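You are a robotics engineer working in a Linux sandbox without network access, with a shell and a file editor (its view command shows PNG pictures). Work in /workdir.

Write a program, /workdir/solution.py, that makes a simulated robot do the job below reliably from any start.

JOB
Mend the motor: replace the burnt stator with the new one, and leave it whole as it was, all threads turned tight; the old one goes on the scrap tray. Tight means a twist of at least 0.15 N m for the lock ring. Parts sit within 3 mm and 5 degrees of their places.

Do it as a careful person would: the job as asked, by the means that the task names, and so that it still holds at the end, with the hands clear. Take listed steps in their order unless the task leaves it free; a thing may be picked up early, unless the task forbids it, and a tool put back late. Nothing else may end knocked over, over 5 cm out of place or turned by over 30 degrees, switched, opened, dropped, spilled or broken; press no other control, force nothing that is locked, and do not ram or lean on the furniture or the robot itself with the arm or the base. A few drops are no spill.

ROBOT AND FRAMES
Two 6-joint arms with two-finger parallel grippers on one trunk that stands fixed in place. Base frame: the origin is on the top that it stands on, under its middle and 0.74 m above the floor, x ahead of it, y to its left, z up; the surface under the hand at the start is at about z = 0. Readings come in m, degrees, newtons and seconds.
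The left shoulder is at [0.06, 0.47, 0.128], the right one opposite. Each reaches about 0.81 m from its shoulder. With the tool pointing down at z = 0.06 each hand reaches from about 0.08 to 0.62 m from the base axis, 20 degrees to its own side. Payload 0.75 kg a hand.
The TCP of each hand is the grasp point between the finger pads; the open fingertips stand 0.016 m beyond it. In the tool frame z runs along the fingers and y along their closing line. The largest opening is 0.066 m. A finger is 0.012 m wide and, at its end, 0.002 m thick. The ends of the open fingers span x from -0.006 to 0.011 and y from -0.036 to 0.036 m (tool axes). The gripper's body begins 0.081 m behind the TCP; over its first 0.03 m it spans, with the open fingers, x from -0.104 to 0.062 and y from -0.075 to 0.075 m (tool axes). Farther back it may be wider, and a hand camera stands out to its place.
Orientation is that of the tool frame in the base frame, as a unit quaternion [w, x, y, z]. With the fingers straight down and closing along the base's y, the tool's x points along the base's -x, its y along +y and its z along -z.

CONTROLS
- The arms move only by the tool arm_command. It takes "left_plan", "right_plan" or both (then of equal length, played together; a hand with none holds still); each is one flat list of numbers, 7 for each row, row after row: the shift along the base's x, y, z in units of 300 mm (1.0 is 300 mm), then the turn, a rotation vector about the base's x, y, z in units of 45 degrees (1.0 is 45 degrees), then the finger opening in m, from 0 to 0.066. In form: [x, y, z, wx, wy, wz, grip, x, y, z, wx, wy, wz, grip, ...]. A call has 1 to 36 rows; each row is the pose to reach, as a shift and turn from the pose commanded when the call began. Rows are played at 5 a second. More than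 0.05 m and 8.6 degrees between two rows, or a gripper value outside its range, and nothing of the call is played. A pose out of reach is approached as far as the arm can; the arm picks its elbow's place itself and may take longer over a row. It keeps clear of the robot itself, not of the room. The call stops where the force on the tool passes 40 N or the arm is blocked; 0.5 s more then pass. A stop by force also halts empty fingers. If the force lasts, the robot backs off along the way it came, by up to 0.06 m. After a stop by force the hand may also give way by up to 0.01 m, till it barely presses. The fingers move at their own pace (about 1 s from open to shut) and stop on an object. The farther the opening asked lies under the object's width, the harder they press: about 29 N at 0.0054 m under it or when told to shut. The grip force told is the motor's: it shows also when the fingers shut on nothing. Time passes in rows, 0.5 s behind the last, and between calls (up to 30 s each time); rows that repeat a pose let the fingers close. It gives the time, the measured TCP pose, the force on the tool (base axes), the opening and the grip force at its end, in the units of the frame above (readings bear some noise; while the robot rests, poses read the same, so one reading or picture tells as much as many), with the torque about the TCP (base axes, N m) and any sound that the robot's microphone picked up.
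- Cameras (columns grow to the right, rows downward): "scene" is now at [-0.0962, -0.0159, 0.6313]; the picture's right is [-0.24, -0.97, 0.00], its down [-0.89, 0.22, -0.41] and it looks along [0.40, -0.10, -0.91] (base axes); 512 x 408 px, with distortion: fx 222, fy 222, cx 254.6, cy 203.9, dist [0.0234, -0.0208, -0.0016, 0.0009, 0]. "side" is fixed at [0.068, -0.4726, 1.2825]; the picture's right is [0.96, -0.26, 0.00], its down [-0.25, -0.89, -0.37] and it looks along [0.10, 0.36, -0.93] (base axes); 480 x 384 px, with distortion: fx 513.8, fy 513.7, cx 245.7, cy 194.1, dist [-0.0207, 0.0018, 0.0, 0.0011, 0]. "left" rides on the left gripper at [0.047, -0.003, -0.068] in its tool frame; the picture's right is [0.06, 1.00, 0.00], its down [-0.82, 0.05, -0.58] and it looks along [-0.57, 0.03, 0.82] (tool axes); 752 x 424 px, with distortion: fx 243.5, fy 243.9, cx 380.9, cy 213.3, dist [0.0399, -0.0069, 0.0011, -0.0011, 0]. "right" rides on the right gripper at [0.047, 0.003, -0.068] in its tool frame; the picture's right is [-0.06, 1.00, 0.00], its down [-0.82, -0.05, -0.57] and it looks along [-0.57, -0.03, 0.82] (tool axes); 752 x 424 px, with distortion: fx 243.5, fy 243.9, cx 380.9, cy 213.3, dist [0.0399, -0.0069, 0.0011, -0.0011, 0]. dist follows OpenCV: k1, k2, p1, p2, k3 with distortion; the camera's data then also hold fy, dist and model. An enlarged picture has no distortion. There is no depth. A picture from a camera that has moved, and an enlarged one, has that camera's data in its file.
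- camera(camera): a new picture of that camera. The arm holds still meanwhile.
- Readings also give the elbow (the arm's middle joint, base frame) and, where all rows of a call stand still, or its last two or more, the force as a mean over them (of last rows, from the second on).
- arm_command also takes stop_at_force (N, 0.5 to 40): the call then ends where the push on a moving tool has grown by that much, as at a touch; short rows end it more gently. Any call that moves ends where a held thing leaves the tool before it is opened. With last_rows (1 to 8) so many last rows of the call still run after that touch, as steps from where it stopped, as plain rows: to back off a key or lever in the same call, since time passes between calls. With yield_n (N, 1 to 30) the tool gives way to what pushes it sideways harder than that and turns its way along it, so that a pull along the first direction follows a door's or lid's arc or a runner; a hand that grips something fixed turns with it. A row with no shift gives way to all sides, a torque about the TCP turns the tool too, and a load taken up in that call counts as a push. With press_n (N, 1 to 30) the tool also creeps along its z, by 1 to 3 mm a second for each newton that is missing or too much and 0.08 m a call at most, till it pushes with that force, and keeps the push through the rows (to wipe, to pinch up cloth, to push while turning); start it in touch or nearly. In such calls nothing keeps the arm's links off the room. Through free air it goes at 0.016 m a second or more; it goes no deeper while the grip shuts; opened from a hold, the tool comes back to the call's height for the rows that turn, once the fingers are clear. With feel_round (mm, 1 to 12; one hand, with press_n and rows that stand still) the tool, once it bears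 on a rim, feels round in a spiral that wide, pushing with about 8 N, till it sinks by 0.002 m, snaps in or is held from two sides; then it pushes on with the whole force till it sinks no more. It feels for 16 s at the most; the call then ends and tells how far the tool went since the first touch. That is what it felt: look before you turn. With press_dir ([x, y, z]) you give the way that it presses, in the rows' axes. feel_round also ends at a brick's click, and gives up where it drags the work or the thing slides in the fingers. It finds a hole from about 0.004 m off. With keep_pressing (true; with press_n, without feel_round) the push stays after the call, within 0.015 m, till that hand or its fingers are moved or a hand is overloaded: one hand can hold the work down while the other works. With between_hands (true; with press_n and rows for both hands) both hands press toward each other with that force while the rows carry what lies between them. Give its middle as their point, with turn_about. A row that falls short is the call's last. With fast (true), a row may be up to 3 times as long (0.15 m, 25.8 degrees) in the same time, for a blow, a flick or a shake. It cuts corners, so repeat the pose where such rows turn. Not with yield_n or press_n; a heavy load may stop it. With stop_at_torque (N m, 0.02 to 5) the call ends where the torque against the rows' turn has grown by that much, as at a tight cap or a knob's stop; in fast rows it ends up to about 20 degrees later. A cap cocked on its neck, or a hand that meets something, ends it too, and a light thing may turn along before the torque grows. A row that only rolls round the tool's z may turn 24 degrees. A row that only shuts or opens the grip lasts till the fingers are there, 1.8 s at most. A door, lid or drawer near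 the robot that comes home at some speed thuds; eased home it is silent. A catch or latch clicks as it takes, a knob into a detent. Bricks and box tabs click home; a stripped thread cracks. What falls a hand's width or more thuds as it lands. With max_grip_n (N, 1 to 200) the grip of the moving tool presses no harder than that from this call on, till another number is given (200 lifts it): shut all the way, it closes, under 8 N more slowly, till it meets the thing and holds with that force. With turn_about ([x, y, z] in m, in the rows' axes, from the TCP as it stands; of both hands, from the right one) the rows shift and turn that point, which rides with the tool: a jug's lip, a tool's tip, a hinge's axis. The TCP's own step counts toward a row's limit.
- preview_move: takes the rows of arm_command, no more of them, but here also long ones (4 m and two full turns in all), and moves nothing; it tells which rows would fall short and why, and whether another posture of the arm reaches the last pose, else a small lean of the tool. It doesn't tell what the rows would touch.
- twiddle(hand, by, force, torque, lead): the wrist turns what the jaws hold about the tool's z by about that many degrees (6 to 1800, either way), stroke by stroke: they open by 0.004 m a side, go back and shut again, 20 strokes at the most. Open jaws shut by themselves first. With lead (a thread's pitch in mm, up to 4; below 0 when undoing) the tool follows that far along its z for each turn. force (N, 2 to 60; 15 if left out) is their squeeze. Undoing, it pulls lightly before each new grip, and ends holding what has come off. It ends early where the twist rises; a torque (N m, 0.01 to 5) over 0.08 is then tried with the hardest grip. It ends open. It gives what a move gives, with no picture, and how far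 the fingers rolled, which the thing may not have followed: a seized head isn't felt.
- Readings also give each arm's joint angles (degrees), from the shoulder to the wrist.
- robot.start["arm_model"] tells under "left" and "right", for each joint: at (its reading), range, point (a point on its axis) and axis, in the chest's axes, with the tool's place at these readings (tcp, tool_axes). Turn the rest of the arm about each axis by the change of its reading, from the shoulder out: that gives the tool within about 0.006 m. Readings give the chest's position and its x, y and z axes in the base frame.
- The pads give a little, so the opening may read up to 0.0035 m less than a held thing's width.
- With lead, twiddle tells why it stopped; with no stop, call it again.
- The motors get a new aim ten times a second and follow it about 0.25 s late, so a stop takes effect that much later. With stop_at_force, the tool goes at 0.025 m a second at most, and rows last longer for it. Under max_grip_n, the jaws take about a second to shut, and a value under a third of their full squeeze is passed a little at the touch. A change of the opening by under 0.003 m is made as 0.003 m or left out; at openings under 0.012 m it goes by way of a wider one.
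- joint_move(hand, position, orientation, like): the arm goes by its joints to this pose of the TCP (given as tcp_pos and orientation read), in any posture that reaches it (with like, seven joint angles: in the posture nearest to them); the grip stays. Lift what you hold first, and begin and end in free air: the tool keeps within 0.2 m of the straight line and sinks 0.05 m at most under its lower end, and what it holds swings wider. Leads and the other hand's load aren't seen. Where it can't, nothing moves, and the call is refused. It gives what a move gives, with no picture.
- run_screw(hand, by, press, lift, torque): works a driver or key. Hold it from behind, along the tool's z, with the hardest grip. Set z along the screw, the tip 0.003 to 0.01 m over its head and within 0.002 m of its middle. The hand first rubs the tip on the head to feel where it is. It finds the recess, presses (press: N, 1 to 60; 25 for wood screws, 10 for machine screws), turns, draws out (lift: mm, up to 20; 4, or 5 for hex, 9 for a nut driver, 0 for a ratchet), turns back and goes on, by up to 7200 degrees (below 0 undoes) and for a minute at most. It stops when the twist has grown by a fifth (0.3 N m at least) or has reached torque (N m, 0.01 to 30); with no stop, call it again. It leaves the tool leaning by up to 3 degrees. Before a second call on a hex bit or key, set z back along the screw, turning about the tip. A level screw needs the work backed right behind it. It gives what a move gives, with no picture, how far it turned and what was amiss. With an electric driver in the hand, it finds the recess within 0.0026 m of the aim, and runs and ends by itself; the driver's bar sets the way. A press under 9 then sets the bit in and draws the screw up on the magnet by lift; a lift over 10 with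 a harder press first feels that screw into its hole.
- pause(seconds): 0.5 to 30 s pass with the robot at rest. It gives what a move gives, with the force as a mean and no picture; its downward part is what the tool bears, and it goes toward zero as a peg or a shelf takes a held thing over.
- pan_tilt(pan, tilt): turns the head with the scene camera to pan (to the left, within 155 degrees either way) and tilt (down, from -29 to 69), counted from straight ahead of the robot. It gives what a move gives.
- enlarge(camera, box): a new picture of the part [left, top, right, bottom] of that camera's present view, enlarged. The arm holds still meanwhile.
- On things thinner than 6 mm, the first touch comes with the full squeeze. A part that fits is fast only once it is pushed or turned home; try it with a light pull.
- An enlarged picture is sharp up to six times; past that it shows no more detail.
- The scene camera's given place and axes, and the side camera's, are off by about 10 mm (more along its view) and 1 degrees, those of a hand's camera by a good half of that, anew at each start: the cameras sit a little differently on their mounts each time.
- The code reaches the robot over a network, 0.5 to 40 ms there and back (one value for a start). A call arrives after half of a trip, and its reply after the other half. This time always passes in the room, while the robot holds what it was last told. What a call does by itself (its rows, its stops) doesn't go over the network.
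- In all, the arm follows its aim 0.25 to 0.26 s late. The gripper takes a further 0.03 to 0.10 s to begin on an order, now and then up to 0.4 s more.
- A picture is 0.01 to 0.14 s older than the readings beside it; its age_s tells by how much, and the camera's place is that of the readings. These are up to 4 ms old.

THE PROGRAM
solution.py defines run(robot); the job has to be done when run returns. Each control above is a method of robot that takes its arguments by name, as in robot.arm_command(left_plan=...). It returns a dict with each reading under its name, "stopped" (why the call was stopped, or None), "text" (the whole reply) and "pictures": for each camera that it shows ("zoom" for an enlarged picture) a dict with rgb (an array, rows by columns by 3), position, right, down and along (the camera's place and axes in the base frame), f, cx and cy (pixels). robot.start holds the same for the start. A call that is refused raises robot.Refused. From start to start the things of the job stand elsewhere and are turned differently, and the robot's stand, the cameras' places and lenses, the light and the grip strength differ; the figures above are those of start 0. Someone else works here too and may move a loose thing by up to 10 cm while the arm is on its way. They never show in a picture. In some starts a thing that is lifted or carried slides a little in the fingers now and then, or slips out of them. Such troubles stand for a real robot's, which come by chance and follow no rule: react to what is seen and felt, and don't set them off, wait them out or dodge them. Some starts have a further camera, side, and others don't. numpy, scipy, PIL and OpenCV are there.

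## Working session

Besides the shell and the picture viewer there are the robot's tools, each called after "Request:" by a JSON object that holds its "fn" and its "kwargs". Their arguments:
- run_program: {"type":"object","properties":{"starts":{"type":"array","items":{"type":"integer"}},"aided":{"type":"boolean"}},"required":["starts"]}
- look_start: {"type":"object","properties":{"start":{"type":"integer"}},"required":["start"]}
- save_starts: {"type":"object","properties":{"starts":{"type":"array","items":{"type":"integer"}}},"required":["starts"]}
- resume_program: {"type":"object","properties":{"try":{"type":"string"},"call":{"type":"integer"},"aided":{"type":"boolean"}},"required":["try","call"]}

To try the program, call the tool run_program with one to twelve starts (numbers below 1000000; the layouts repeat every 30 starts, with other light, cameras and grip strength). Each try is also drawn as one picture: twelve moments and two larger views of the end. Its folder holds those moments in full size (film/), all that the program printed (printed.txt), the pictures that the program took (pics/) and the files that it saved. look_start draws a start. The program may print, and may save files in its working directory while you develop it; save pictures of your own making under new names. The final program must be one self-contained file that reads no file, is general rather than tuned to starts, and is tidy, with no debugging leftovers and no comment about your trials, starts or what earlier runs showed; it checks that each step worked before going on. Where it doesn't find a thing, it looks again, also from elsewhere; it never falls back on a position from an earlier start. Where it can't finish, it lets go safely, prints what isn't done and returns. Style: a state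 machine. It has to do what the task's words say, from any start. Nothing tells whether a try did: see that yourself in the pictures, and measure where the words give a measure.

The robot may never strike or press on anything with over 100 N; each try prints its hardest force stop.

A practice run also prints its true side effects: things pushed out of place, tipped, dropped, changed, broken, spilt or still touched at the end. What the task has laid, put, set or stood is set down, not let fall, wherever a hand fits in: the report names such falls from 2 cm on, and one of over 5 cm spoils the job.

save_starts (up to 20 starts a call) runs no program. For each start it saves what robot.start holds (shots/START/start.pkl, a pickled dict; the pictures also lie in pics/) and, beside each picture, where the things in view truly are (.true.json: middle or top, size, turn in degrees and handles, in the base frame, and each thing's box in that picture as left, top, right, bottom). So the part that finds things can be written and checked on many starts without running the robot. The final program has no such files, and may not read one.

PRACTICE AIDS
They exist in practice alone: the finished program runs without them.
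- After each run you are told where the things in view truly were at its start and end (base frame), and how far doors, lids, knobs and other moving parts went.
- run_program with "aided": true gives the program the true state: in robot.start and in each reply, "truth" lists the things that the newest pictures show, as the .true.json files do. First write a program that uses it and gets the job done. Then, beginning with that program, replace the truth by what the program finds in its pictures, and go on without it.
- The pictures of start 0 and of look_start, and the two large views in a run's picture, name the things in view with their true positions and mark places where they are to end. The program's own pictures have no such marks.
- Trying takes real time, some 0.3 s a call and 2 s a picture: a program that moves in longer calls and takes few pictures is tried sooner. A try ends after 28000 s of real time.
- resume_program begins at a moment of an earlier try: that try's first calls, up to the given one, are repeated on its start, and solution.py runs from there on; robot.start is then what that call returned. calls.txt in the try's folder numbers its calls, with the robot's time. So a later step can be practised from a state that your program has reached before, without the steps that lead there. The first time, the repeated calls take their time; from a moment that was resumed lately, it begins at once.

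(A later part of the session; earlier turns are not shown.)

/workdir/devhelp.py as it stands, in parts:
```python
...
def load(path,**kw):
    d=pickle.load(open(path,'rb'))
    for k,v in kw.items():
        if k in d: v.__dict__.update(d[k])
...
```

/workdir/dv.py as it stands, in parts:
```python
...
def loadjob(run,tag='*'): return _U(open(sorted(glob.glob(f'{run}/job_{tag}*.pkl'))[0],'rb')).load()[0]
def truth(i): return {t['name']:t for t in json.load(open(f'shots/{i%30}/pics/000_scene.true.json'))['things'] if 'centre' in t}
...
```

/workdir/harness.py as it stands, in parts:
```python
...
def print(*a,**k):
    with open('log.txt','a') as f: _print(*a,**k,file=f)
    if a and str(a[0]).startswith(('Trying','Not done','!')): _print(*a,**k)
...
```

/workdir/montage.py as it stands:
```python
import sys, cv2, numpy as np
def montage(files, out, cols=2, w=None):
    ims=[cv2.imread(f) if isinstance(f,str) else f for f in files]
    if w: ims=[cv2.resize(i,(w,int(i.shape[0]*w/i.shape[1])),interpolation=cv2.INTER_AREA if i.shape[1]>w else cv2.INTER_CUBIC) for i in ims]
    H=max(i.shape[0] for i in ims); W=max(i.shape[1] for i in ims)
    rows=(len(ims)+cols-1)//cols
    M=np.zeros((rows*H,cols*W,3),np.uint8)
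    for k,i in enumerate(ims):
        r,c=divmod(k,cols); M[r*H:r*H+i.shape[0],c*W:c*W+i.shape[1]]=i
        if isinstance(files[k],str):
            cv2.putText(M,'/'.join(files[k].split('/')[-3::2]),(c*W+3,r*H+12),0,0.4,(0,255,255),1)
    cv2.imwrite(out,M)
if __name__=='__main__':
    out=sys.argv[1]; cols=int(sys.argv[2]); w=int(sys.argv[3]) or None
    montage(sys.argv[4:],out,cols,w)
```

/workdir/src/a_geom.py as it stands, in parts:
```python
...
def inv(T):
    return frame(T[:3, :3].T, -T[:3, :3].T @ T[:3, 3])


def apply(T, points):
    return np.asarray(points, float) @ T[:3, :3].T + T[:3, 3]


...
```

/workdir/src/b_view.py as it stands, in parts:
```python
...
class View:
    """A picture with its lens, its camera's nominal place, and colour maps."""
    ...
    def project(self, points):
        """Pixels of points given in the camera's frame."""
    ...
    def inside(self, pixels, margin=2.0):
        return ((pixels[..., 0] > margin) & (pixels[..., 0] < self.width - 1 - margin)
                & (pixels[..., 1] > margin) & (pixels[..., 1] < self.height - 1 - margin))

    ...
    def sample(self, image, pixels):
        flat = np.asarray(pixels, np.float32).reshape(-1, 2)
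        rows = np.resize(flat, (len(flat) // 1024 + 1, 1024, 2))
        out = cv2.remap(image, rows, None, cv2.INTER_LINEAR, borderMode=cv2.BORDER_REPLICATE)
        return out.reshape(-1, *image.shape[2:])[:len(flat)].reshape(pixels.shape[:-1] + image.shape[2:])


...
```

Request:
{"fn": "run_program", "kwargs": {"starts": [2,6,19,0], "aided": true}}

```text
start 2: the program ran to its end; ended at 743 s after 620 calls; force stops 0; side effects: none; picture: runs/032_start2/film.png
truly, at the start (base frame, m): thrust stand middle [0.26, 0.059, 0.043], turned -76.0 degrees; new stator middle [0.365, 0.297, 0.012], turned -54.0 degrees; lock ring middle [0.26, 0.059, 0.08], turned -76.0 degrees; propeller rotor middle [0.26, 0.059, 0.087], turned -76.0 degrees; wire guard middle [0.26, 0.059, 0.085], turned -76.0 degrees; burnt stator middle [0.26, 0.059, 0.069], turned -76.0 degrees; scrap tray top [0.313, -0.227, 0.004], turned -74.0 degrees; scrap tray middle [0.313, -0.227, 0.014], turned -74.0 degrees; motor leaflet middle [0.566, -0.033, 0.133], turned -96.0 degrees; spares tray middle [0.365, 0.297, 0.007], turned -54.0 degrees
truly, at the end (base frame, m): thrust stand middle [0.26, 0.059, 0.043], turned -76.0 degrees; new stator middle [0.26, 0.058, 0.069], turned -46.0 degrees; lock ring middle [0.26, 0.059, 0.08], turned -90.0 degrees; propeller rotor middle [0.26, 0.059, 0.087], turned -68.0 degrees; wire guard middle [0.26, 0.059, 0.085], turned -76.0 degrees; burnt stator middle [0.309, -0.224, 0.012], turned -111.0 degrees; scrap tray top [0.313, -0.227, 0.004], turned -74.0 degrees; spares tray middle [0.365, 0.297, 0.007], turned -54.0 degrees; scrap tray middle [0.313, -0.227, 0.014], turned -74.0 degrees
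Trying to push the rotor on: the left arm was stopped: stopped in row 3 (left hand): the held thing left the tool; the commanded pose is now the measured one.
!== END call 620 t=743.4 real 709s cpu 32s

start 6: the program ran to its end; ended at 121 s after 81 calls; force stops 3, the hardest at 49 N; side effects: km rotor is still touched; picture: runs/032_start6/film.png
truly, at the start (base frame, m): thrust stand middle [0.204, -0.094, 0.043], turned -100.0 degrees; new stator middle [0.347, 0.223, 0.012], turned -73.0 degrees; propeller rotor middle [0.204, -0.094, 0.087], turned -100.0 degrees; wire guard middle [0.204, -0.094, 0.085], turned -100.0 degrees; scrap tray top [0.262, -0.297, 0.004], turned -84.0 degrees; scrap tray middle [0.262, -0.297, 0.014], turned -84.0 degrees; motor leaflet middle [0.476, -0.152, 0.133], turned -92.0 degrees; spares tray middle [0.347, 0.223, 0.007], turned -73.0 degrees
truly, at the end (base frame, m): thrust stand middle [0.204, -0.094, 0.043], turned -100.0 degrees; new stator middle [0.347, 0.223, 0.012], turned -73.0 degrees; lock ring middle [0.204, -0.094, 0.08], turned -100.0 degrees; propeller rotor middle [0.532, -0.584, 0.175], turned -103.0 degrees; wire guard middle [0.378, -0.511, 0.073], turned -142.0 degrees; burnt stator middle [0.204, -0.094, 0.069], turned -100.0 degrees; scrap tray top [0.262, -0.297, 0.004], turned -84.0 degrees; spares tray middle [0.347, 0.223, 0.007], turned -73.0 degrees; scrap tray middle [0.262, -0.297, 0.014], turned -84.0 degrees
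Trying to pull the rotor off: the right arm was stopped: stopped in row 23 (right hand): the force on the tool passed its limit at 40 N (the readings are from after the stop); the commanded pose is now the measured one.
Trying to pull the rotor off: the right arm was stopped: stopped in row 3 (right hand): the force on the tool passed its limit at 49 N (the readings are from after the stop); the commanded pose is now the measured one.
Trying to pull the rotor off: the right arm was stopped: stopped in row 11 (right hand): the force on the tool passed its limit at 47 N (the readings are from after the stop); the commanded pose is now the measured one.
!== RECOVER call 81 t=121.4 real 109s cpu 15s

start 19: the program ran to its end; ended at 753 s after 622 calls; force stops 0; side effects: none; picture: runs/032_start19/film.png
truly, at the start (base frame, m): thrust stand middle [0.227, -0.067, 0.043], turned -73.0 degrees; new stator middle [0.285, 0.229, 0.012], turned -95.0 degrees; lock ring middle [0.227, -0.067, 0.08], turned -73.0 degrees; propeller rotor middle [0.227, -0.067, 0.087], turned -73.0 degrees; wire guard middle [0.227, -0.067, 0.085], turned -73.0 degrees; burnt stator middle [0.227, -0.067, 0.069], turned -73.0 degrees; scrap tray top [0.293, -0.324, 0.004], turned -94.0 degrees; motor leaflet middle [0.503, -0.083, 0.133], turned -96.0 degrees; spares tray middle [0.285, 0.229, 0.007], turned -95.0 degrees; scrap tray middle [0.293, -0.324, 0.014], turned -94.0 degrees
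truly, at the end (base frame, m): thrust stand middle [0.227, -0.067, 0.043], turned -73.0 degrees; new stator middle [0.227, -0.067, 0.069], turned -63.0 degrees; lock ring middle [0.227, -0.067, 0.08], turned -5.0 degrees; propeller rotor middle [0.227, -0.067, 0.087], turned -70.0 degrees; wire guard middle [0.227, -0.067, 0.085], turned -74.0 degrees; burnt stator middle [0.295, -0.325, 0.012], turned -45.0 degrees; scrap tray top [0.293, -0.324, 0.004], turned -94.0 degrees; scrap tray middle [0.293, -0.324, 0.014], turned -94.0 degrees; spares tray middle [0.285, 0.229, 0.007], turned -95.0 degrees; motor leaflet middle [0.503, -0.083, 0.133], turned -96.0 degrees
Trying to push the rotor on: the rotor isn't seen where it was expected.
!== END call 622 t=752.7 real 700s cpu 33s

start 0: the program ran to its end; ended at 767 s after 625 calls; force stops 0; side effects: none; picture: runs/032_start0/film.png
truly, at the start (base frame, m): thrust stand middle [0.205, 0.009, 0.043], turned -43.0 degrees; new stator middle [0.314, 0.251, 0.012], turned -85.0 degrees; propeller rotor middle [0.205, 0.009, 0.087], turned -43.0 degrees; wire guard middle [0.205, 0.009, 0.085], turned -43.0 degrees; scrap tray top [0.316, -0.287, 0.004], turned -76.0 degrees; spares tray middle [0.314, 0.251, 0.007], turned -85.0 degrees; motor leaflet middle [0.544, 0.072, 0.133], turned -84.0 degrees; scrap tray middle [0.316, -0.287, 0.014], turned -76.0 degrees
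truly, at the end (base frame, m): thrust stand middle [0.205, 0.009, 0.043], turned -43.0 degrees; new stator middle [0.205, 0.009, 0.069], turned -134.0 degrees; lock ring middle [0.205, 0.009, 0.08], turned 119.0 degrees; propeller rotor middle [0.205, 0.009, 0.087], turned -44.0 degrees; wire guard middle [0.205, 0.009, 0.085], turned -44.0 degrees; burnt stator middle [0.318, -0.287, 0.012], turned -120.0 degrees; scrap tray top [0.316, -0.287, 0.004], turned -75.0 degrees; scrap tray middle [0.316, -0.287, 0.014], turned -75.0 degrees; spares tray middle [0.314, 0.251, 0.007], turned -85.0 degrees
!== END call 625 t=767.0 real 714s cpu 31s
```

```bash
cd /workdir && cut -c1-260 runs/032_start6/log.txt | tail -n 50
```

```text
  [1] fly: miss [-0.8  1.   4.4] l tip=[370.5 469.  292.6] roll=0 lean=[-0.   0.4] F=[-5.  -1.8 -4.1] w=0.066
  [4] fingers: left 0.99 [2.7 0.6 1.1]
  [5] fly: miss [ 1.1 -0.1  0.6] r tip=[ 368.9 -469.9  302. ] roll=0 lean=[0.6 0.3] F=[-0.9  0.9 -0.8] w=0.066
  [8] fingers: right 0.99 [-2.8  1.5 -4.8]
  [9] fly: miss [ 0.5 -3.9 -0.1] l tip=[369.2 473.9 294.2] roll=0 lean=[1.1 0.6] F=[-4.8  0.8 -4.7] w=0.066
  [10] fly: miss [-0.8  0.4  2.1] r tip=[ 370.9 -470.4  299.7] roll=-0 lean=[-1.   1.2] F=[-5.4 -0.7 -5.4] w=0.066
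  [13] search: scene True 0.73/33 thrust stand [199.6 -85.3   0. ] yaw -9.0 
  [14] search: scene True 0.93/33 scrap tray [ 261.4 -287.2    0. ] yaw 6.8 
  [15] search: scene True 0.78/6 new stator [338.4 235.8   0.4] yaw 4.9 
== GUARD_OFF call 15 t=16.1 real 23s cpu 6s
  [17] fly: miss [-1.3  0.3 -0.6] r tip=[200.9 -85.6 210.6] roll=0 lean=[-0.1  0.2] F=[0.1 0.3 1.5] w=0.066
  [18] stand: 0.70/5 corr [-7.1  8.9  0.7] [0.9 1.3 1.8] thrust stand [199.6 -85.3   0. ] yaw -9.0
  [21] fly: miss [-0.   0.2  0.2] r tip=[199.6 -85.5 189.8] roll=-34 lean=[-0.  -0.2] F=[2.9 7.6 2.7] w=0.066
  [22] stand: 0.90/2 corr [-0.9 -0.8 -0.4] [ 0.3 -0.3  0.1] thrust stand [199.6 -85.3   0. ] yaw -9.0
  [26] stand: 0.89/2 corr [ 0.3 -0.1  0.1] [-0.1 -0.  -0. ] thrust stand [199.6 -85.3   0. ] yaw -9.0
  [26] locate: True 0.91/1 wire guard [199.6 -85.3  12. ] yaw -9.0 moved [0. 0. 0.]
      [34] heard: pop 'pop'
  [34] grip: tilt 0 hold [-0.7  0.3 -0.9] r tip=[199.2 -85.9 139.1] roll=-34 lean=[0.1 0.3] F=[2.3 4.9 0.4] w=0.0232 part=[199.6 -85.3  12. ] lean 0.0 yaw -9.0
  [38] fly: miss [ 3.5 -4.  -4.2] r tip=[ 374.1 -499.6  161.4] roll=0 lean=[1.2 0.7] F=[-5.7  1.  -4.5] w=0.0232 part=[ 374.3 -496.8   34.3] lean 1.2 yaw -51.0
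  [40] hold: 0.89 [-0.2 -0.5  2.5] [ 0.1 -0.3 -0.2] r tip=[ 374.1 -499.6  161.4] roll=0 lean=[1.2 0.7] F=[-5.7  1.  -4.5] w=0.0232 part=[ 374.4 -497.2   31.7] lean 1.1 yaw -50.8
  [49] feel: True 13.5:2 10.7:1 9.3:1 7.4:1 4.8:1 2.9:0 1.0:1 -0.1:5
  [52] release: r tip=[ 381.1 -502.5  129.3] roll=-0 lean=[0.1 0.1] F=[-6.1 -0.6 -0.8] w=0.0232 part=[ 382.5 -502.8   -0.3] lean 0.6 yaw -50.8
  [54] locate: True 0.92/1 wire guard [ 381.4 -504.1   -0.2] yaw -50.8 moved [-1.  -1.2  0.1]
== ROTOR_OFF call 54 t=70.2 real 65s cpu 9s
  [58] fly: miss [-3.   3.9 -0.7] r tip=[202.6 -89.2 155.2] roll=-79 lean=[-2.  -1.3] F=[-1.7 -7.5 -2.2] w=0.066
  [59] stand: 0.95/2 corr [-0.2  1.1 -0.2] [-0.3 -0.3  0. ] thrust stand [199.6 -85.3   0. ] yaw -9.0
  [63] stand: 0.89/2 corr [0.1 0.  0.3] [ 0.1  0.1 -0.2] thrust stand [199.6 -85.3   0. ] yaw -9.0
  [63] locate: True 0.96/1 rotor [199.6 -85.3  60.3] yaw 81.6 moved [0.  0.  0.3]
  [71] grip: tilt 0 hold [ 0.1 -0.4 -0.1] r tip=[199.7 -85.  104.7] roll=-78 lean=[-0.  0.] F=[-1.  -5.6 -0.1] w=0.0168 part=[199.6 -85.3  60.3] lean 0.0 yaw 81.6
      [72] heard: pop 'pop'
      [75] stopped in row 23 (right hand): the force on the tool passed its limit at 40 N (the readings are from after the stop); the commanded pose is now the measured one None
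Trying to pull the rotor off: the right arm was stopped: stopped in row 23 (right hand): the force on the tool passed its limit at 40 N (the readings are from after the stop); the commanded pose is now the measured one.
== RECOVER call 75 t=110.5 real 98s cpu 13s
== ROTOR_OFF call 77 t=113.3 real 101s cpu 13s
      [78] stopped in row 3 (right hand): the force on the tool passed its limit at 49 N (the readings are from after the stop); the commanded pose is now the measured one None
Trying to pull the rotor off: the right arm was stopped: stopped in row 3 (right hand): the force on the tool passed its limit at 49 N (the readings are from after the stop); the commanded pose is now the measured one.
== RECOVER call 78 t=115.1 real 103s cpu 14s
== ROTOR_OFF call 80 t=117.9 real 105s cpu 14s
      [81] stopped in row 11 (right hand): the force on the tool passed its limit at 47 N (the readings are from after the stop); the commanded pose is now the measured one None
Trying to pull the rotor off: the right arm was stopped: stopped in row 11 (right hand): the force on the tool passed its limit at 47 N (the readings are from after the stop); the commanded pose is now the measured one.
!== RECOVER call 81 t=121.4 real 109s cpu 15s
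  believed thrust stand [199.6 -85.3   0. ] yaw -9.0
  believed scrap tray [ 261.4 -287.2    0. ] yaw 6.8
  believed spares tray [338.4 235.8   0. ] yaw 0.0
  believed leaflet [ 380. -130.    0.] yaw 0.0
  believed wire guard [ 381.4 -504.1   -0.2] yaw -50.8
  believed rotor [ 534.5 -571.7  148.6] yaw 78.3
  believed lock ring [199.6 -85.3  77.2] yaw -9.0
  believed burnt stator [199.6 -85.3  62.2] yaw -9.0
  believed new stator [338.4 235.8   0.4] yaw 4.9
```

View /workdir/runs/032_start6/film.png

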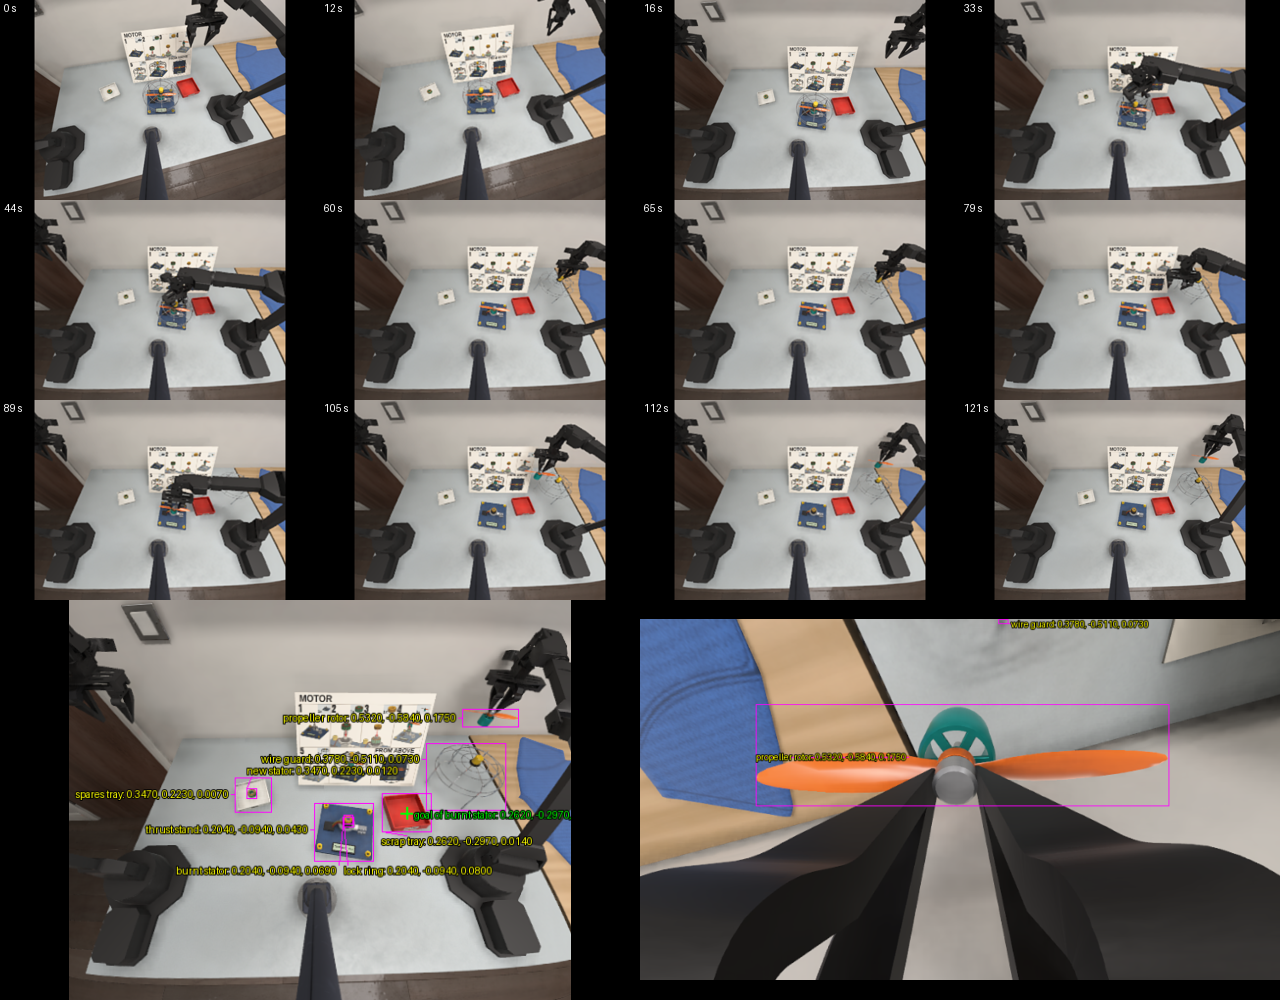

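```bash
cd /workdir && cat dv.py t_top.py t_room.py; ls shots; ls shots/6 shots/6/pics; ls runs/032_start6 runs/032_start6/pics | head -40
```

```text
import json, pickle, glob, sys, os
import numpy as np, cv2
np.set_printoptions(precision=4, suppress=True, linewidth=170)
for f in sorted(glob.glob('/workdir/src/*.py')):
    exec(compile(open(f).read(),f,'exec'))
from montage import montage
def loadpic(path):
    d=json.load(open(path[:-4]+'.json')); d['rgb']=cv2.imread(path)[...,::-1].copy(); return d
def loadview(path): return View(loadpic(path))
def quatT(p,q): return frame(Rotation.from_quat([q[1],q[2],q[3],q[0]]).as_matrix(),p)
def bgr(v): return np.ascontiguousarray(v.rgb[...,::-1]).astype(np.uint8)
def crop(v,box,k=4,grid=10):
    x0,y0,x1,y1=box; im=cv2.resize(bgr(v)[y0:y1,x0:x1],None,fx=k,fy=k,interpolation=cv2.INTER_CUBIC)
    for x in range(-(-x0//grid)*grid,x1,grid): cv2.putText(im,str(x),(int((x-x0+.5)*k),10),0,0.3,(0,0,255)); cv2.line(im,(int((x-x0+.5)*k),0),(int((x-x0+.5)*k),5),(0,0,255))
    for y in range(-(-y0//grid)*grid,y1,grid): cv2.putText(im,str(y),(6,int((y-y0+.5)*k)),0,0.3,(0,0,255)); cv2.line(im,(0,int((y-y0+.5)*k)),(5,int((y-y0+.5)*k)),(0,0,255))
    return im
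def overlay(view, edges, T, im=None, k=1, col=(255,0,255), covered=None):
    if im is None: im=cv2.resize(bgr(view),None,fx=k,fy=k,interpolation=cv2.INTER_CUBIC)
    edges=in_sight(view,edges,T,covered)
    if len(edges):
        for p in view.project(apply(T,edges.points)):
            cv2.circle(im,tuple(int(round(((x+.5)*k-.5)*8)) for x in p),10,col,-1,cv2.LINE_AA,3)
    return im
from scipy.optimize import least_squares
def bundle(obs, make, p0, free, rounds=(5,3,3), verbose=True):
    """obs: list of dict(views,T,cov); make(p)->model(eye)."""
    p=dict(p0)
    for reach in rounds:
        data=[]
        for o in obs:
            eye=inv(o['T'])[:3,3]; mk=o.get('make',make)
            e=mk(p)(eye); e.idx=np.arange(len(e))
            for v in o['views']:
                part=in_sight(v,e,o['T'],o.get('cov'))
                if len(part)==0: continue
                at,n,cl=find_edges(v,part,o['T'],max(2.5,reach*.001*v.focal[0]))
                data.append((o,eye,v,part.idx,at,n,cl,len(e),part.name))
        def res(pp,Ts):
            out=[]
            for o,eye,v,idx,at,n,cl,N,_ in data:
                e=o.get('make',make)(pp)(eye)
                if len(e)!=N: out.append(None); continue
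                out.append(((v.project(apply(Ts[id(o)],e.points[idx]))-at)*n).sum(1))
            return out
        Ts={id(o):o['T'] for o in obs}
        r0=res(p,Ts); off=np.cumsum([0]+[len(r) for r in r0]); J=np.zeros((off[-1],len(free)+6*len(obs)))
        for k,name in enumerate(free):
            pp=dict(p); pp[name]+=1e-7
            for i,r in enumerate(res(pp,Ts)):
                if r is not None: J[off[i]:off[i+1],k]=(r-r0[i])/1e-7
        oi={id(o):i for i,o in enumerate(obs)}
        for k in range(6):
            for i,r in enumerate(res(p,{a:nudge(T,1e-6*np.eye(6)[k]) for a,T in Ts.items()})):
                J[off[i]:off[i+1],len(free)+6*oi[id(data[i][0])]+k]=(r-r0[i])/1e-6
        r=np.concatenate(r0); cl=np.concatenate([d[6] for d in data]); x=np.zeros(J.shape[1])
        reg=np.r_[np.full(len(free),1/.003**2),np.concatenate([1/np.array(o.get('sig',[.02]*3+[.1]*3))**2 for o in obs])]
        for s in (3,2,1.2,.8,.8):
            w=cl/(1+((r+J@x)/s)**2)**2
            H=J.T@(J*w[:,None])+np.diag(reg); x=-np.linalg.solve(H,J.T@(w*r))
        for k,name in enumerate(free): p[name]+=x[k]
        for i,o in enumerate(obs): o['T']=nudge(o['T'],x[len(free)+6*i:][:6])
    sd=np.sqrt(np.diag(np.linalg.inv(H))); rr=r+J@x; names=np.concatenate([d[8] for d in data])
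    if verbose:
        print({n:f'{p[n]*1000:.2f}+-{sd[k]*1000:.2f}' for k,n in enumerate(free)})
        print({str(n):(round(float(((np.abs(rr)<1.5)&(cl>.3))[names==n].mean()),2),round(float(np.median(np.abs(rr[names==n]))),2)) for n in np.unique(names)})
    return p
def loadlog(run):
    L=pickle.load(open(run+'/log.pkl','rb')); fs=[f for f in sorted(glob.glob(run+'/pics/*.png')) if '/000_' not in f]
    assert len(fs)==len(L),(len(fs),len(L))
    for l,f in zip(L,fs): l['view']=loadview(f); l['file']=f
    return L
def loadrec(run):
    L=pickle.load(open(run+'/rec.pkl','rb'))
    for l in L:
        vs=[]
        for d in l['views']:
            v=View.__new__(View); v.__dict__=dict(d); v.rgb=d['rgb'].astype(np.float32); v.height,v.width=v.rgb.shape[:2]; v.maps={}; vs.append(v)
        l['views']=vs
    return L
class _U(pickle.Unpickler):
    def persistent_load(s,p): return None if p=='robot' else globals()[p]
def loadjob(run,tag='*'): return _U(open(sorted(glob.glob(f'{run}/job_{tag}*.pkl'))[0],'rb')).load()[0]
def truth(i): return {t['name']:t for t in json.load(open(f'shots/{i%30}/pics/000_scene.true.json'))['things'] if 'centre' in t}
def recs(run):
    L=pickle.load(open(run+'/rec.pkl','rb')); fs=[f for f in sorted(glob.glob(run+'/pics/*.png'),key=lambda f:int(f.split('/')[-1].split('_')[0])) if '/000_' not in f]
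    cs=[(int(l.split()[0]),l.split()[3]) for l in open(run+'/calls.txt') if l[0].isdigit() and l.split()[3] in ('camera','enlarge')]
    cs=cs[-len(fs):]
    for l in L:
        k=max(i for i,(c,_) in enumerate(cs) if c<=l['call']); j=k
        while cs[j][1]!='camera': j-=1
        l['files']=[fs[j]]+([fs[k]] if k>j else [])
    return L
def roomof(l):
    room=Room([np.array([.06,.47,.128]),np.array([.06,-.47,.128])])
    for t in [room.stand,room.scrap,room.spares,room.leaflet]+room.parts: t.pose=l['room'].get(type(t).__name__)
    return room
def showfit(view,model,T,covered,im=None):
    e=in_sight(view,model(inv(T)[:3,3]),T,covered); im=bgr(view) if im is None else im
    if not len(e): return im
    at,n,cl=find_edges(view,e,T,2.5); p=view.project(apply(T,e.points)); ok=(cl>.3)&(abs(((p-at)*n).sum(1))<1.5)
    for q,o in zip(p,ok): cv2.circle(im,tuple(int(round(x*8)) for x in q),10,(0,255,0) if o else (255,0,255),-1,cv2.LINE_AA,3)
    return im
exec(open('dv.py').read())
ims=[]
for i in (0,1,3,5,6,10,12,13,14,16,17,18):
    st=pickle.load(open(f'shots/{i}/start.pkl','rb')); v=View(st['pictures']['scene'])
    X,Y=np.meshgrid(np.arange(.8,-.25,-.004),np.arange(.8,-.8,-.004),indexing='ij')
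    P=np.stack([X,Y,0*X],-1); px=v.project(apply(inv(v.pose),P))
    im=np.ascontiguousarray(v.sample(v.rgb,px)[...,::-1]*v.inside(px)[...,None]).astype(np.uint8)
    for x in np.arange(-.2,.81,.2):
        for y in np.arange(-.6,.61,.2): cv2.drawMarker(im,(int((.8-y)/.004),int((.8-x)/.004)),(0,0,255) if abs(x)+abs(y)<.01 else (255,0,255),cv2.MARKER_CROSS,5)
    cv2.putText(im,str(i),(5,15),0,.5,(0,255,255)); ims.append(im)
montage(ims,'v/a.png',4)
from dv import *
import time
class R: pass
def P(t,z=0): return shift(t['centre'][0],t['centre'][1],z)@turn(EZ,t['yaw'])
def leaf(t):
    L=P(t); out=[]
    for z in np.arange(.005,.265,.02):
        for x in np.arange(-.205,.21,.01):
            p=apply(L,[x,-.097+z*.51,0]); out.append((p[0],p[1],.005,0,z))
    return np.array(out)
def px(p): return (int((.65-p[1])*300),int((.75-p[0])*300))
def draw(im,S,col):
    for x,y,r,lo,hi in S: cv2.circle(im,px((x,y)),max(1,int(r*300)),col,1)
ims=[]
TB=np.array([(0.0,y,0) for y in np.arange(.35,-.36,-.02)]+[(x,-.575,0) for x in np.arange(.15,.75,.02)]+[(.75,y,0) for y in np.arange(-.575,.575,.02)]+[(x,.575,0) for x in np.arange(.75,.15,-.02)])
for i in [int(a) for a in sys.argv[1:]] or range(20):
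    r=R(); r.start=pickle.load(open(f'shots/{i}/start.pkl','rb')); T=truth(i); t0=time.time()
    l,rr=Arm(r,'left'),Arm(r,'right'); room=Room([l.chain.shoulder,rr.chain.shoulder]); room.table=TB
    room.stand.pose=P(T['thrust stand']); room.scrap.pose=P(T['scrap tray']); room.spares.pose=P(T['spares tray']); room.new.pose=P(T['new stator'],.004)
    room.leaflet.pose=P(T['motor leaflet'])@turn(EZ,90)@shift(-.097,0,0)
    for p in room.parts[:4]: p.pose=room.seat(p)
    LF=leaf(T['motor leaflet']); a=l if room.stand.place[1]>0 else rr
    im=np.full((260,390,3),255,np.uint8); draw(im,LF[:42],(0,0,0)); draw(im,np.r_[TRUNK,room.bases],(0,0,0)); out=f'{i:2d} {a.name[0]}'
    def put(a,T): a.joints=a.solve(a.line(a.pose(),T))[-1]; a.carry()
    for p in room.parts[:3]:
        (cost,side,tilt),a=min(((room.best_grasp(x,p,room.parking),x) for x in (l,rr)),key=lambda c:c[0][0]); G=grasp(p,p.pose,side,tilt); hold=inv(G)@p.pose
        pose=room.parking(a,p,hold)[1]
        if pose is None: out+=' NOROOM'; break
        W=room.way(a,raised(G,.02),raised(pose@inv(hold),.03),p,hold)[1]
        cl=min(clearance(np.r_[placed(p.bulk,w@hold),placed(hand_bulk(p.width),w)],LF) for w in W)
        out+=f' | {a.name[0]} {cost:.1f} t{tilt:2d} ro{a.roll(G):4.0f} z{max(w[2,3] for w in W)-.016:.2f} re{min(a.reach(w) for w in W)*1000:3.0f} lf{cl*1000:4.0f} rm{clearance(placed(p.bulk,pose),room.obstacles(p))*1000:3.0f}'
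        cv2.polylines(im,[np.array([px(w[:3,3]) for w in W])],False,(255,0,255)); p.pose=pose
    for t in room.things(room.leaflet): draw(im,placed(t.bulk,t.pose),(0,0,255) if t in room.parts else (255,0,0))
    cv2.polylines(im,[np.array([px(w) for w in TB])],True,(0,200,0))
    for p,then in ((room.old,room.best_drop),(room.new,room.best_seat)):
        (cost,side,tilt),arm=min(((room.best_grasp(x,p,then),x) for x in (l,rr)),key=lambda c:c[0][0]); G=grasp(p,p.pose,side,tilt)
        out+=f' | {arm.name[0]} {cost:.1f} t{tilt} ro{arm.roll(G):4.0f}'
    print(out,f'{time.time()-t0:.0f}s'); cv2.putText(im,str(i),(5,15),0,.5,(0,0,0)); ims.append(im)
while len(ims)%4: ims.append(im*0)
cv2.imwrite('v/a.png',np.vstack([np.hstack(ims[k:k+4]) for k in range(0,len(ims),4)]))
0
1
10
11
12
13
14
15
16
17
18
19
2
3
4
5
6
7
8
9
shots/6:
pics
start.pkl

shots/6/pics:
000_left.json
000_left.png
000_left.true.json
000_right.json
000_right.png
000_right.true.json
000_scene.json
000_scene.png
000_scene.true.json
000_side.json
000_side.png
000_side.true.json
runs/032_start6:
calls.txt
film
film.png
job_15_GUARD_OFF.pkl
job_54_ROTOR_OFF.pkl
job_75_RECOVER.pkl
job_77_ROTOR_OFF.pkl
job_78_RECOVER.pkl
job_80_ROTOR_OFF.pkl
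job_81_RECOVER.pkl
log.txt
pics
printed.txt
rec.pkl
solution.py

runs/032_start6/pics:
000_left.json
000_left.png
000_right.json
000_right.png
000_scene.json
000_scene.png
000_side.json
000_side.png
003_left.json
003_left.png
004_zoom.json
004_zoom.png
008_right.json
008_right.png
009_zoom.json
009_zoom.png
014_scene.json
014_scene.png
015_zoom.json
015_zoom.png
016_zoom.json
016_zoom.png
```

```bash
cd /workdir && cat > t_x.py <<'EOF'
from dv import *
ims=[]
for i in (0,2,3,4,5,6,7,9,12,13,16,19):
    st=pickle.load(open(f'shots/{i}/start.pkl','rb')); v=View(st['pictures']['scene']); T=truth(i)
    X,Y=np.meshgrid(np.arange(.85,-.25,-.004),np.arange(.8,-.8,-.004),indexing='ij')
    P=np.stack([X,Y,0*X],-1); px=v.project(apply(inv(v.pose),P))
    im=np.ascontiguousarray(v.sample(v.rgb,px)[...,::-1]*v.inside(px)[...,None]).astype(np.uint8)
    pp=lambda x,y:(int((.8-y)/.004),int((.85-x)/.004))
    for x in np.arange(-.2,.81,.1):
        for y in np.arange(-.6,.61,.2): cv2.drawMarker(im,pp(x,y),(0,0,255) if abs(x)+abs(y)<.01 else (255,0,255),cv2.MARKER_CROSS,3)
    t=T['motor leaflet']; cv2.drawMarker(im,pp(*t['centre'][:2]),(0,255,0),cv2.MARKER_CROSS,9)
    cv2.putText(im,str(i),(5,15),0,.5,(0,255,255)); ims.append(im)
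montage(ims,'v/a.png',4)
for i in range(20):
    T=truth(i); print(i,*[(np.round(T[k]['centre'][:2],3),round(T[k]['yaw'])) for k in ('motor leaflet','thrust stand','scrap tray','spares tray')])
EOF
python3 t_x.py
```

```text
0 (array([0.544, 0.072]), -84) (array([0.205, 0.009]), -43) (array([ 0.316, -0.287]), -76) (array([0.314, 0.251]), -85)
1 (array([0.544, 0.068]), -86) (array([ 0.255, -0.013]), -128) (array([ 0.297, -0.264]), -81) (array([0.308, 0.231]), -76)
2 (array([ 0.566, -0.033]), -96) (array([0.26 , 0.059]), -76) (array([ 0.313, -0.227]), -74) (array([0.365, 0.297]), -54)
3 (array([0.458, 0.126]), -89) (array([0.198, 0.006]), -94) (array([ 0.219, -0.198]), -89) (array([0.184, 0.227]), -78)
4 (array([0.528, 0.026]), -79) (array([ 0.197, -0.001]), -83) (array([ 0.275, -0.26 ]), -110) (array([0.301, 0.214]), -96)
5 (array([ 0.465, -0.042]), -82) (array([ 0.194, -0.05 ]), -103) (array([ 0.217, -0.336]), -71) (array([0.226, 0.239]), -58)
6 (array([ 0.476, -0.152]), -92) (array([ 0.204, -0.094]), -100) (array([ 0.262, -0.297]), -84) (array([0.347, 0.223]), -73)
7 (array([0.53 , 0.089]), -87) (array([0.192, 0.038]), -82) (array([ 0.317, -0.202]), -107) (array([0.284, 0.249]), -75)
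8 (array([0.539, 0.035]), -83) (array([ 0.243, -0.026]), -114) (array([ 0.367, -0.334]), -83) (array([0.295, 0.237]), -72)
9 (array([ 0.484, -0.07 ]), -87) (array([ 0.221, -0.063]), -103) (array([ 0.25, -0.29]), -124) (array([0.255, 0.213]), -96)
10 (array([ 0.516, -0.086]), -93) (array([0.26 , 0.037]), -93) (array([ 0.287, -0.206]), -98) (array([0.275, 0.28 ]), -125)
11 (array([ 0.554, -0.074]), -89) (array([ 0.285, -0.005]), -140) (array([ 0.278, -0.267]), -51) (array([0.352, 0.252]), -65)
12 (array([0.466, 0.085]), -91) (array([0.196, 0.067]), -110) (array([ 0.212, -0.177]), -86) (array([0.247, 0.282]), -76)
13 (array([ 0.558, -0.03 ]), -87) (array([ 0.306, -0.054]), -102) (array([ 0.288, -0.309]), -73) (array([0.343, 0.178]), -109)
14 (array([0.542, 0.094]), -95) (array([0.263, 0.073]), -122) (array([ 0.38 , -0.225]), -102) (array([0.337, 0.332]), -109)
15 (array([ 0.549, -0.009]), -86) (array([ 0.25 , -0.041]), -58) (array([ 0.263, -0.338]), -119) (array([0.305, 0.226]), -104)
16 (array([0.464, 0.005]), -88) (array([0.202, 0.023]), -115) (array([ 0.168, -0.249]), -122) (array([0.24 , 0.258]), -98)
17 (array([0.564, 0.057]), -89) (array([ 0.29 , -0.036]), -142) (array([ 0.443, -0.311]), -106) (array([0.33, 0.23]), -110)
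18 (array([0.585, 0.072]), -81) (array([0.26 , 0.052]), -42) (array([ 0.358, -0.233]), -105) (array([0.34 , 0.321]), -115)
19 (array([ 0.503, -0.083]), -96) (array([ 0.227, -0.067]), -73) (array([ 0.293, -0.324]), -94) (array([0.285, 0.229]), -95)
```

View /workdir/v/a.png

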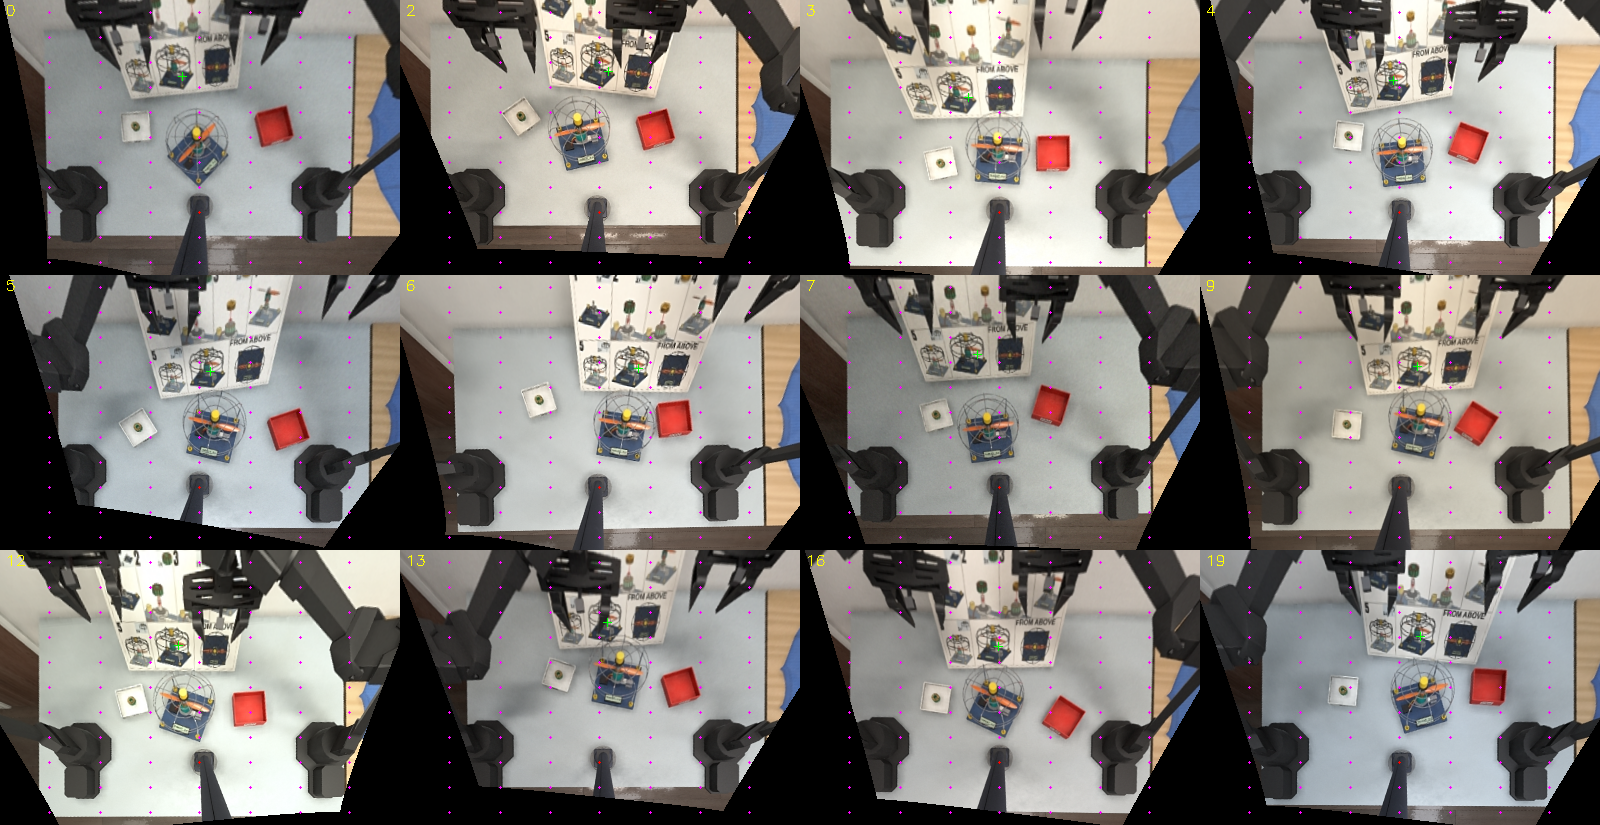

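```bash
cd /workdir && python3 montage.py v/a.png 2 800 runs/032_start6/pics/014_scene.png runs/032_start6/pics/000_side.png runs/032_start6/pics/003_left.png runs/032_start2/pics/003_left.png; cat > t_x.py <<'EOF'
from dv import *
for i in (0,2,6,19):
    j=loadjob(f'runs/032_start{i}','*_GUARD_OFF'); print(i,j.room.leaflet.place); print((j.room.table[::8,:2]*100).round().astype(int).tolist())
EOF
python3 t_x.py
```

```text
0 [0.47 0.07 0.  ]
[[0, -39], [5, -36], [10, -35], [33, -60], [47, -59], [65, -60], [73, -49], [79, -37], [84, -25], [48, -7], [47, 1], [46, 9], [45, 16], [45, 24], [73, 51], [65, 62], [47, 61], [33, 61], [10, 37], [4, 37], [-1, 39]]
2 [ 0.48 -0.01  0.  ]
[[-2, -38], [3, -35], [9, -35], [28, -54], [40, -54], [56, -54], [72, -50], [78, -38], [46, -15], [48, -7], [51, 0], [53, 9], [51, 18], [76, 38], [72, 51], [64, 61], [51, 67], [36, 67], [9, 37], [3, 38], [-2, 41]]
6 [ 0.38 -0.13  0.  ]
[[-1, -38], [4, -36], [9, -36], [36, -64], [50, -64], [64, -60], [38, -28], [43, -22], [44, -14], [43, -7], [39, 1], [38, 7], [83, 27], [78, 39], [72, 51], [64, 61], [42, 56], [29, 56], [10, 37], [3, 37], [-2, 38]]
19 [ 0.4  -0.08  0.  ]
[[-2, -39], [3, -37], [9, -37], [36, -66], [50, -67], [63, -61], [62, -45], [40, -23], [47, -17], [47, -9], [44, -1], [41, 6], [62, 19], [64, 31], [72, 49], [64, 60], [41, 54], [29, 55], [9, 36], [3, 36], [-2, 38]][ WARN:0@0.034] global loadsave.cpp:275 findDecoder imread_('runs/032_start2/pics/003_left.png'): can't open/read file: check file path/integrity
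Traceback (most recent call last):
  File "/workdir/montage.py", line 15, in <module>
    montage(sys.argv[4:],out,cols,w)
    ~~~~~~~^^^^^^^^^^^^^^^^^^^^^^^^^
  File "/workdir/montage.py", line 4, in montage
    if w: ims=[cv2.resize(i,(w,int(i.shape[0]*w/i.shape[1])),interpolation=cv2.INTER_AREA if i.shape[1]>w else cv2.INTER_CUBIC) for i in ims]
                                   ^^^^^^^
AttributeError: 'NoneType' object has no attribute 'shape'
```

View /workdir/v/a.png

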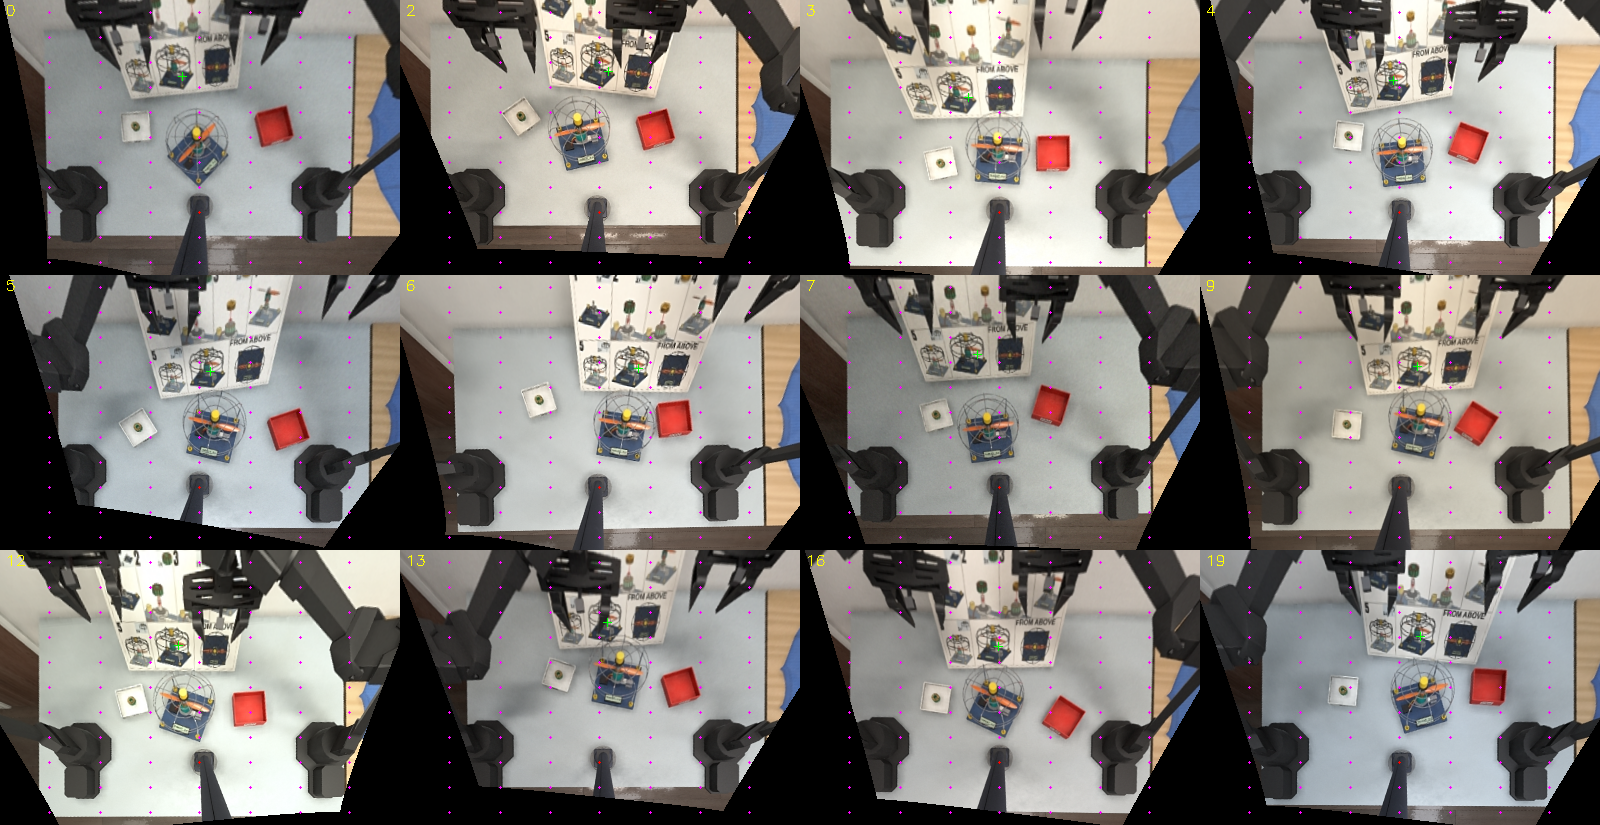

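```bash
cd /workdir && python3 montage.py v/a.png 2 700 runs/032_start6/pics/014_scene.png runs/032_start6/pics/000_side.png runs/032_start6/pics/003_left.png $(ls runs/032_start19/pics/00[1-9]_left.png | head -1)
```

```text
(no output)
```

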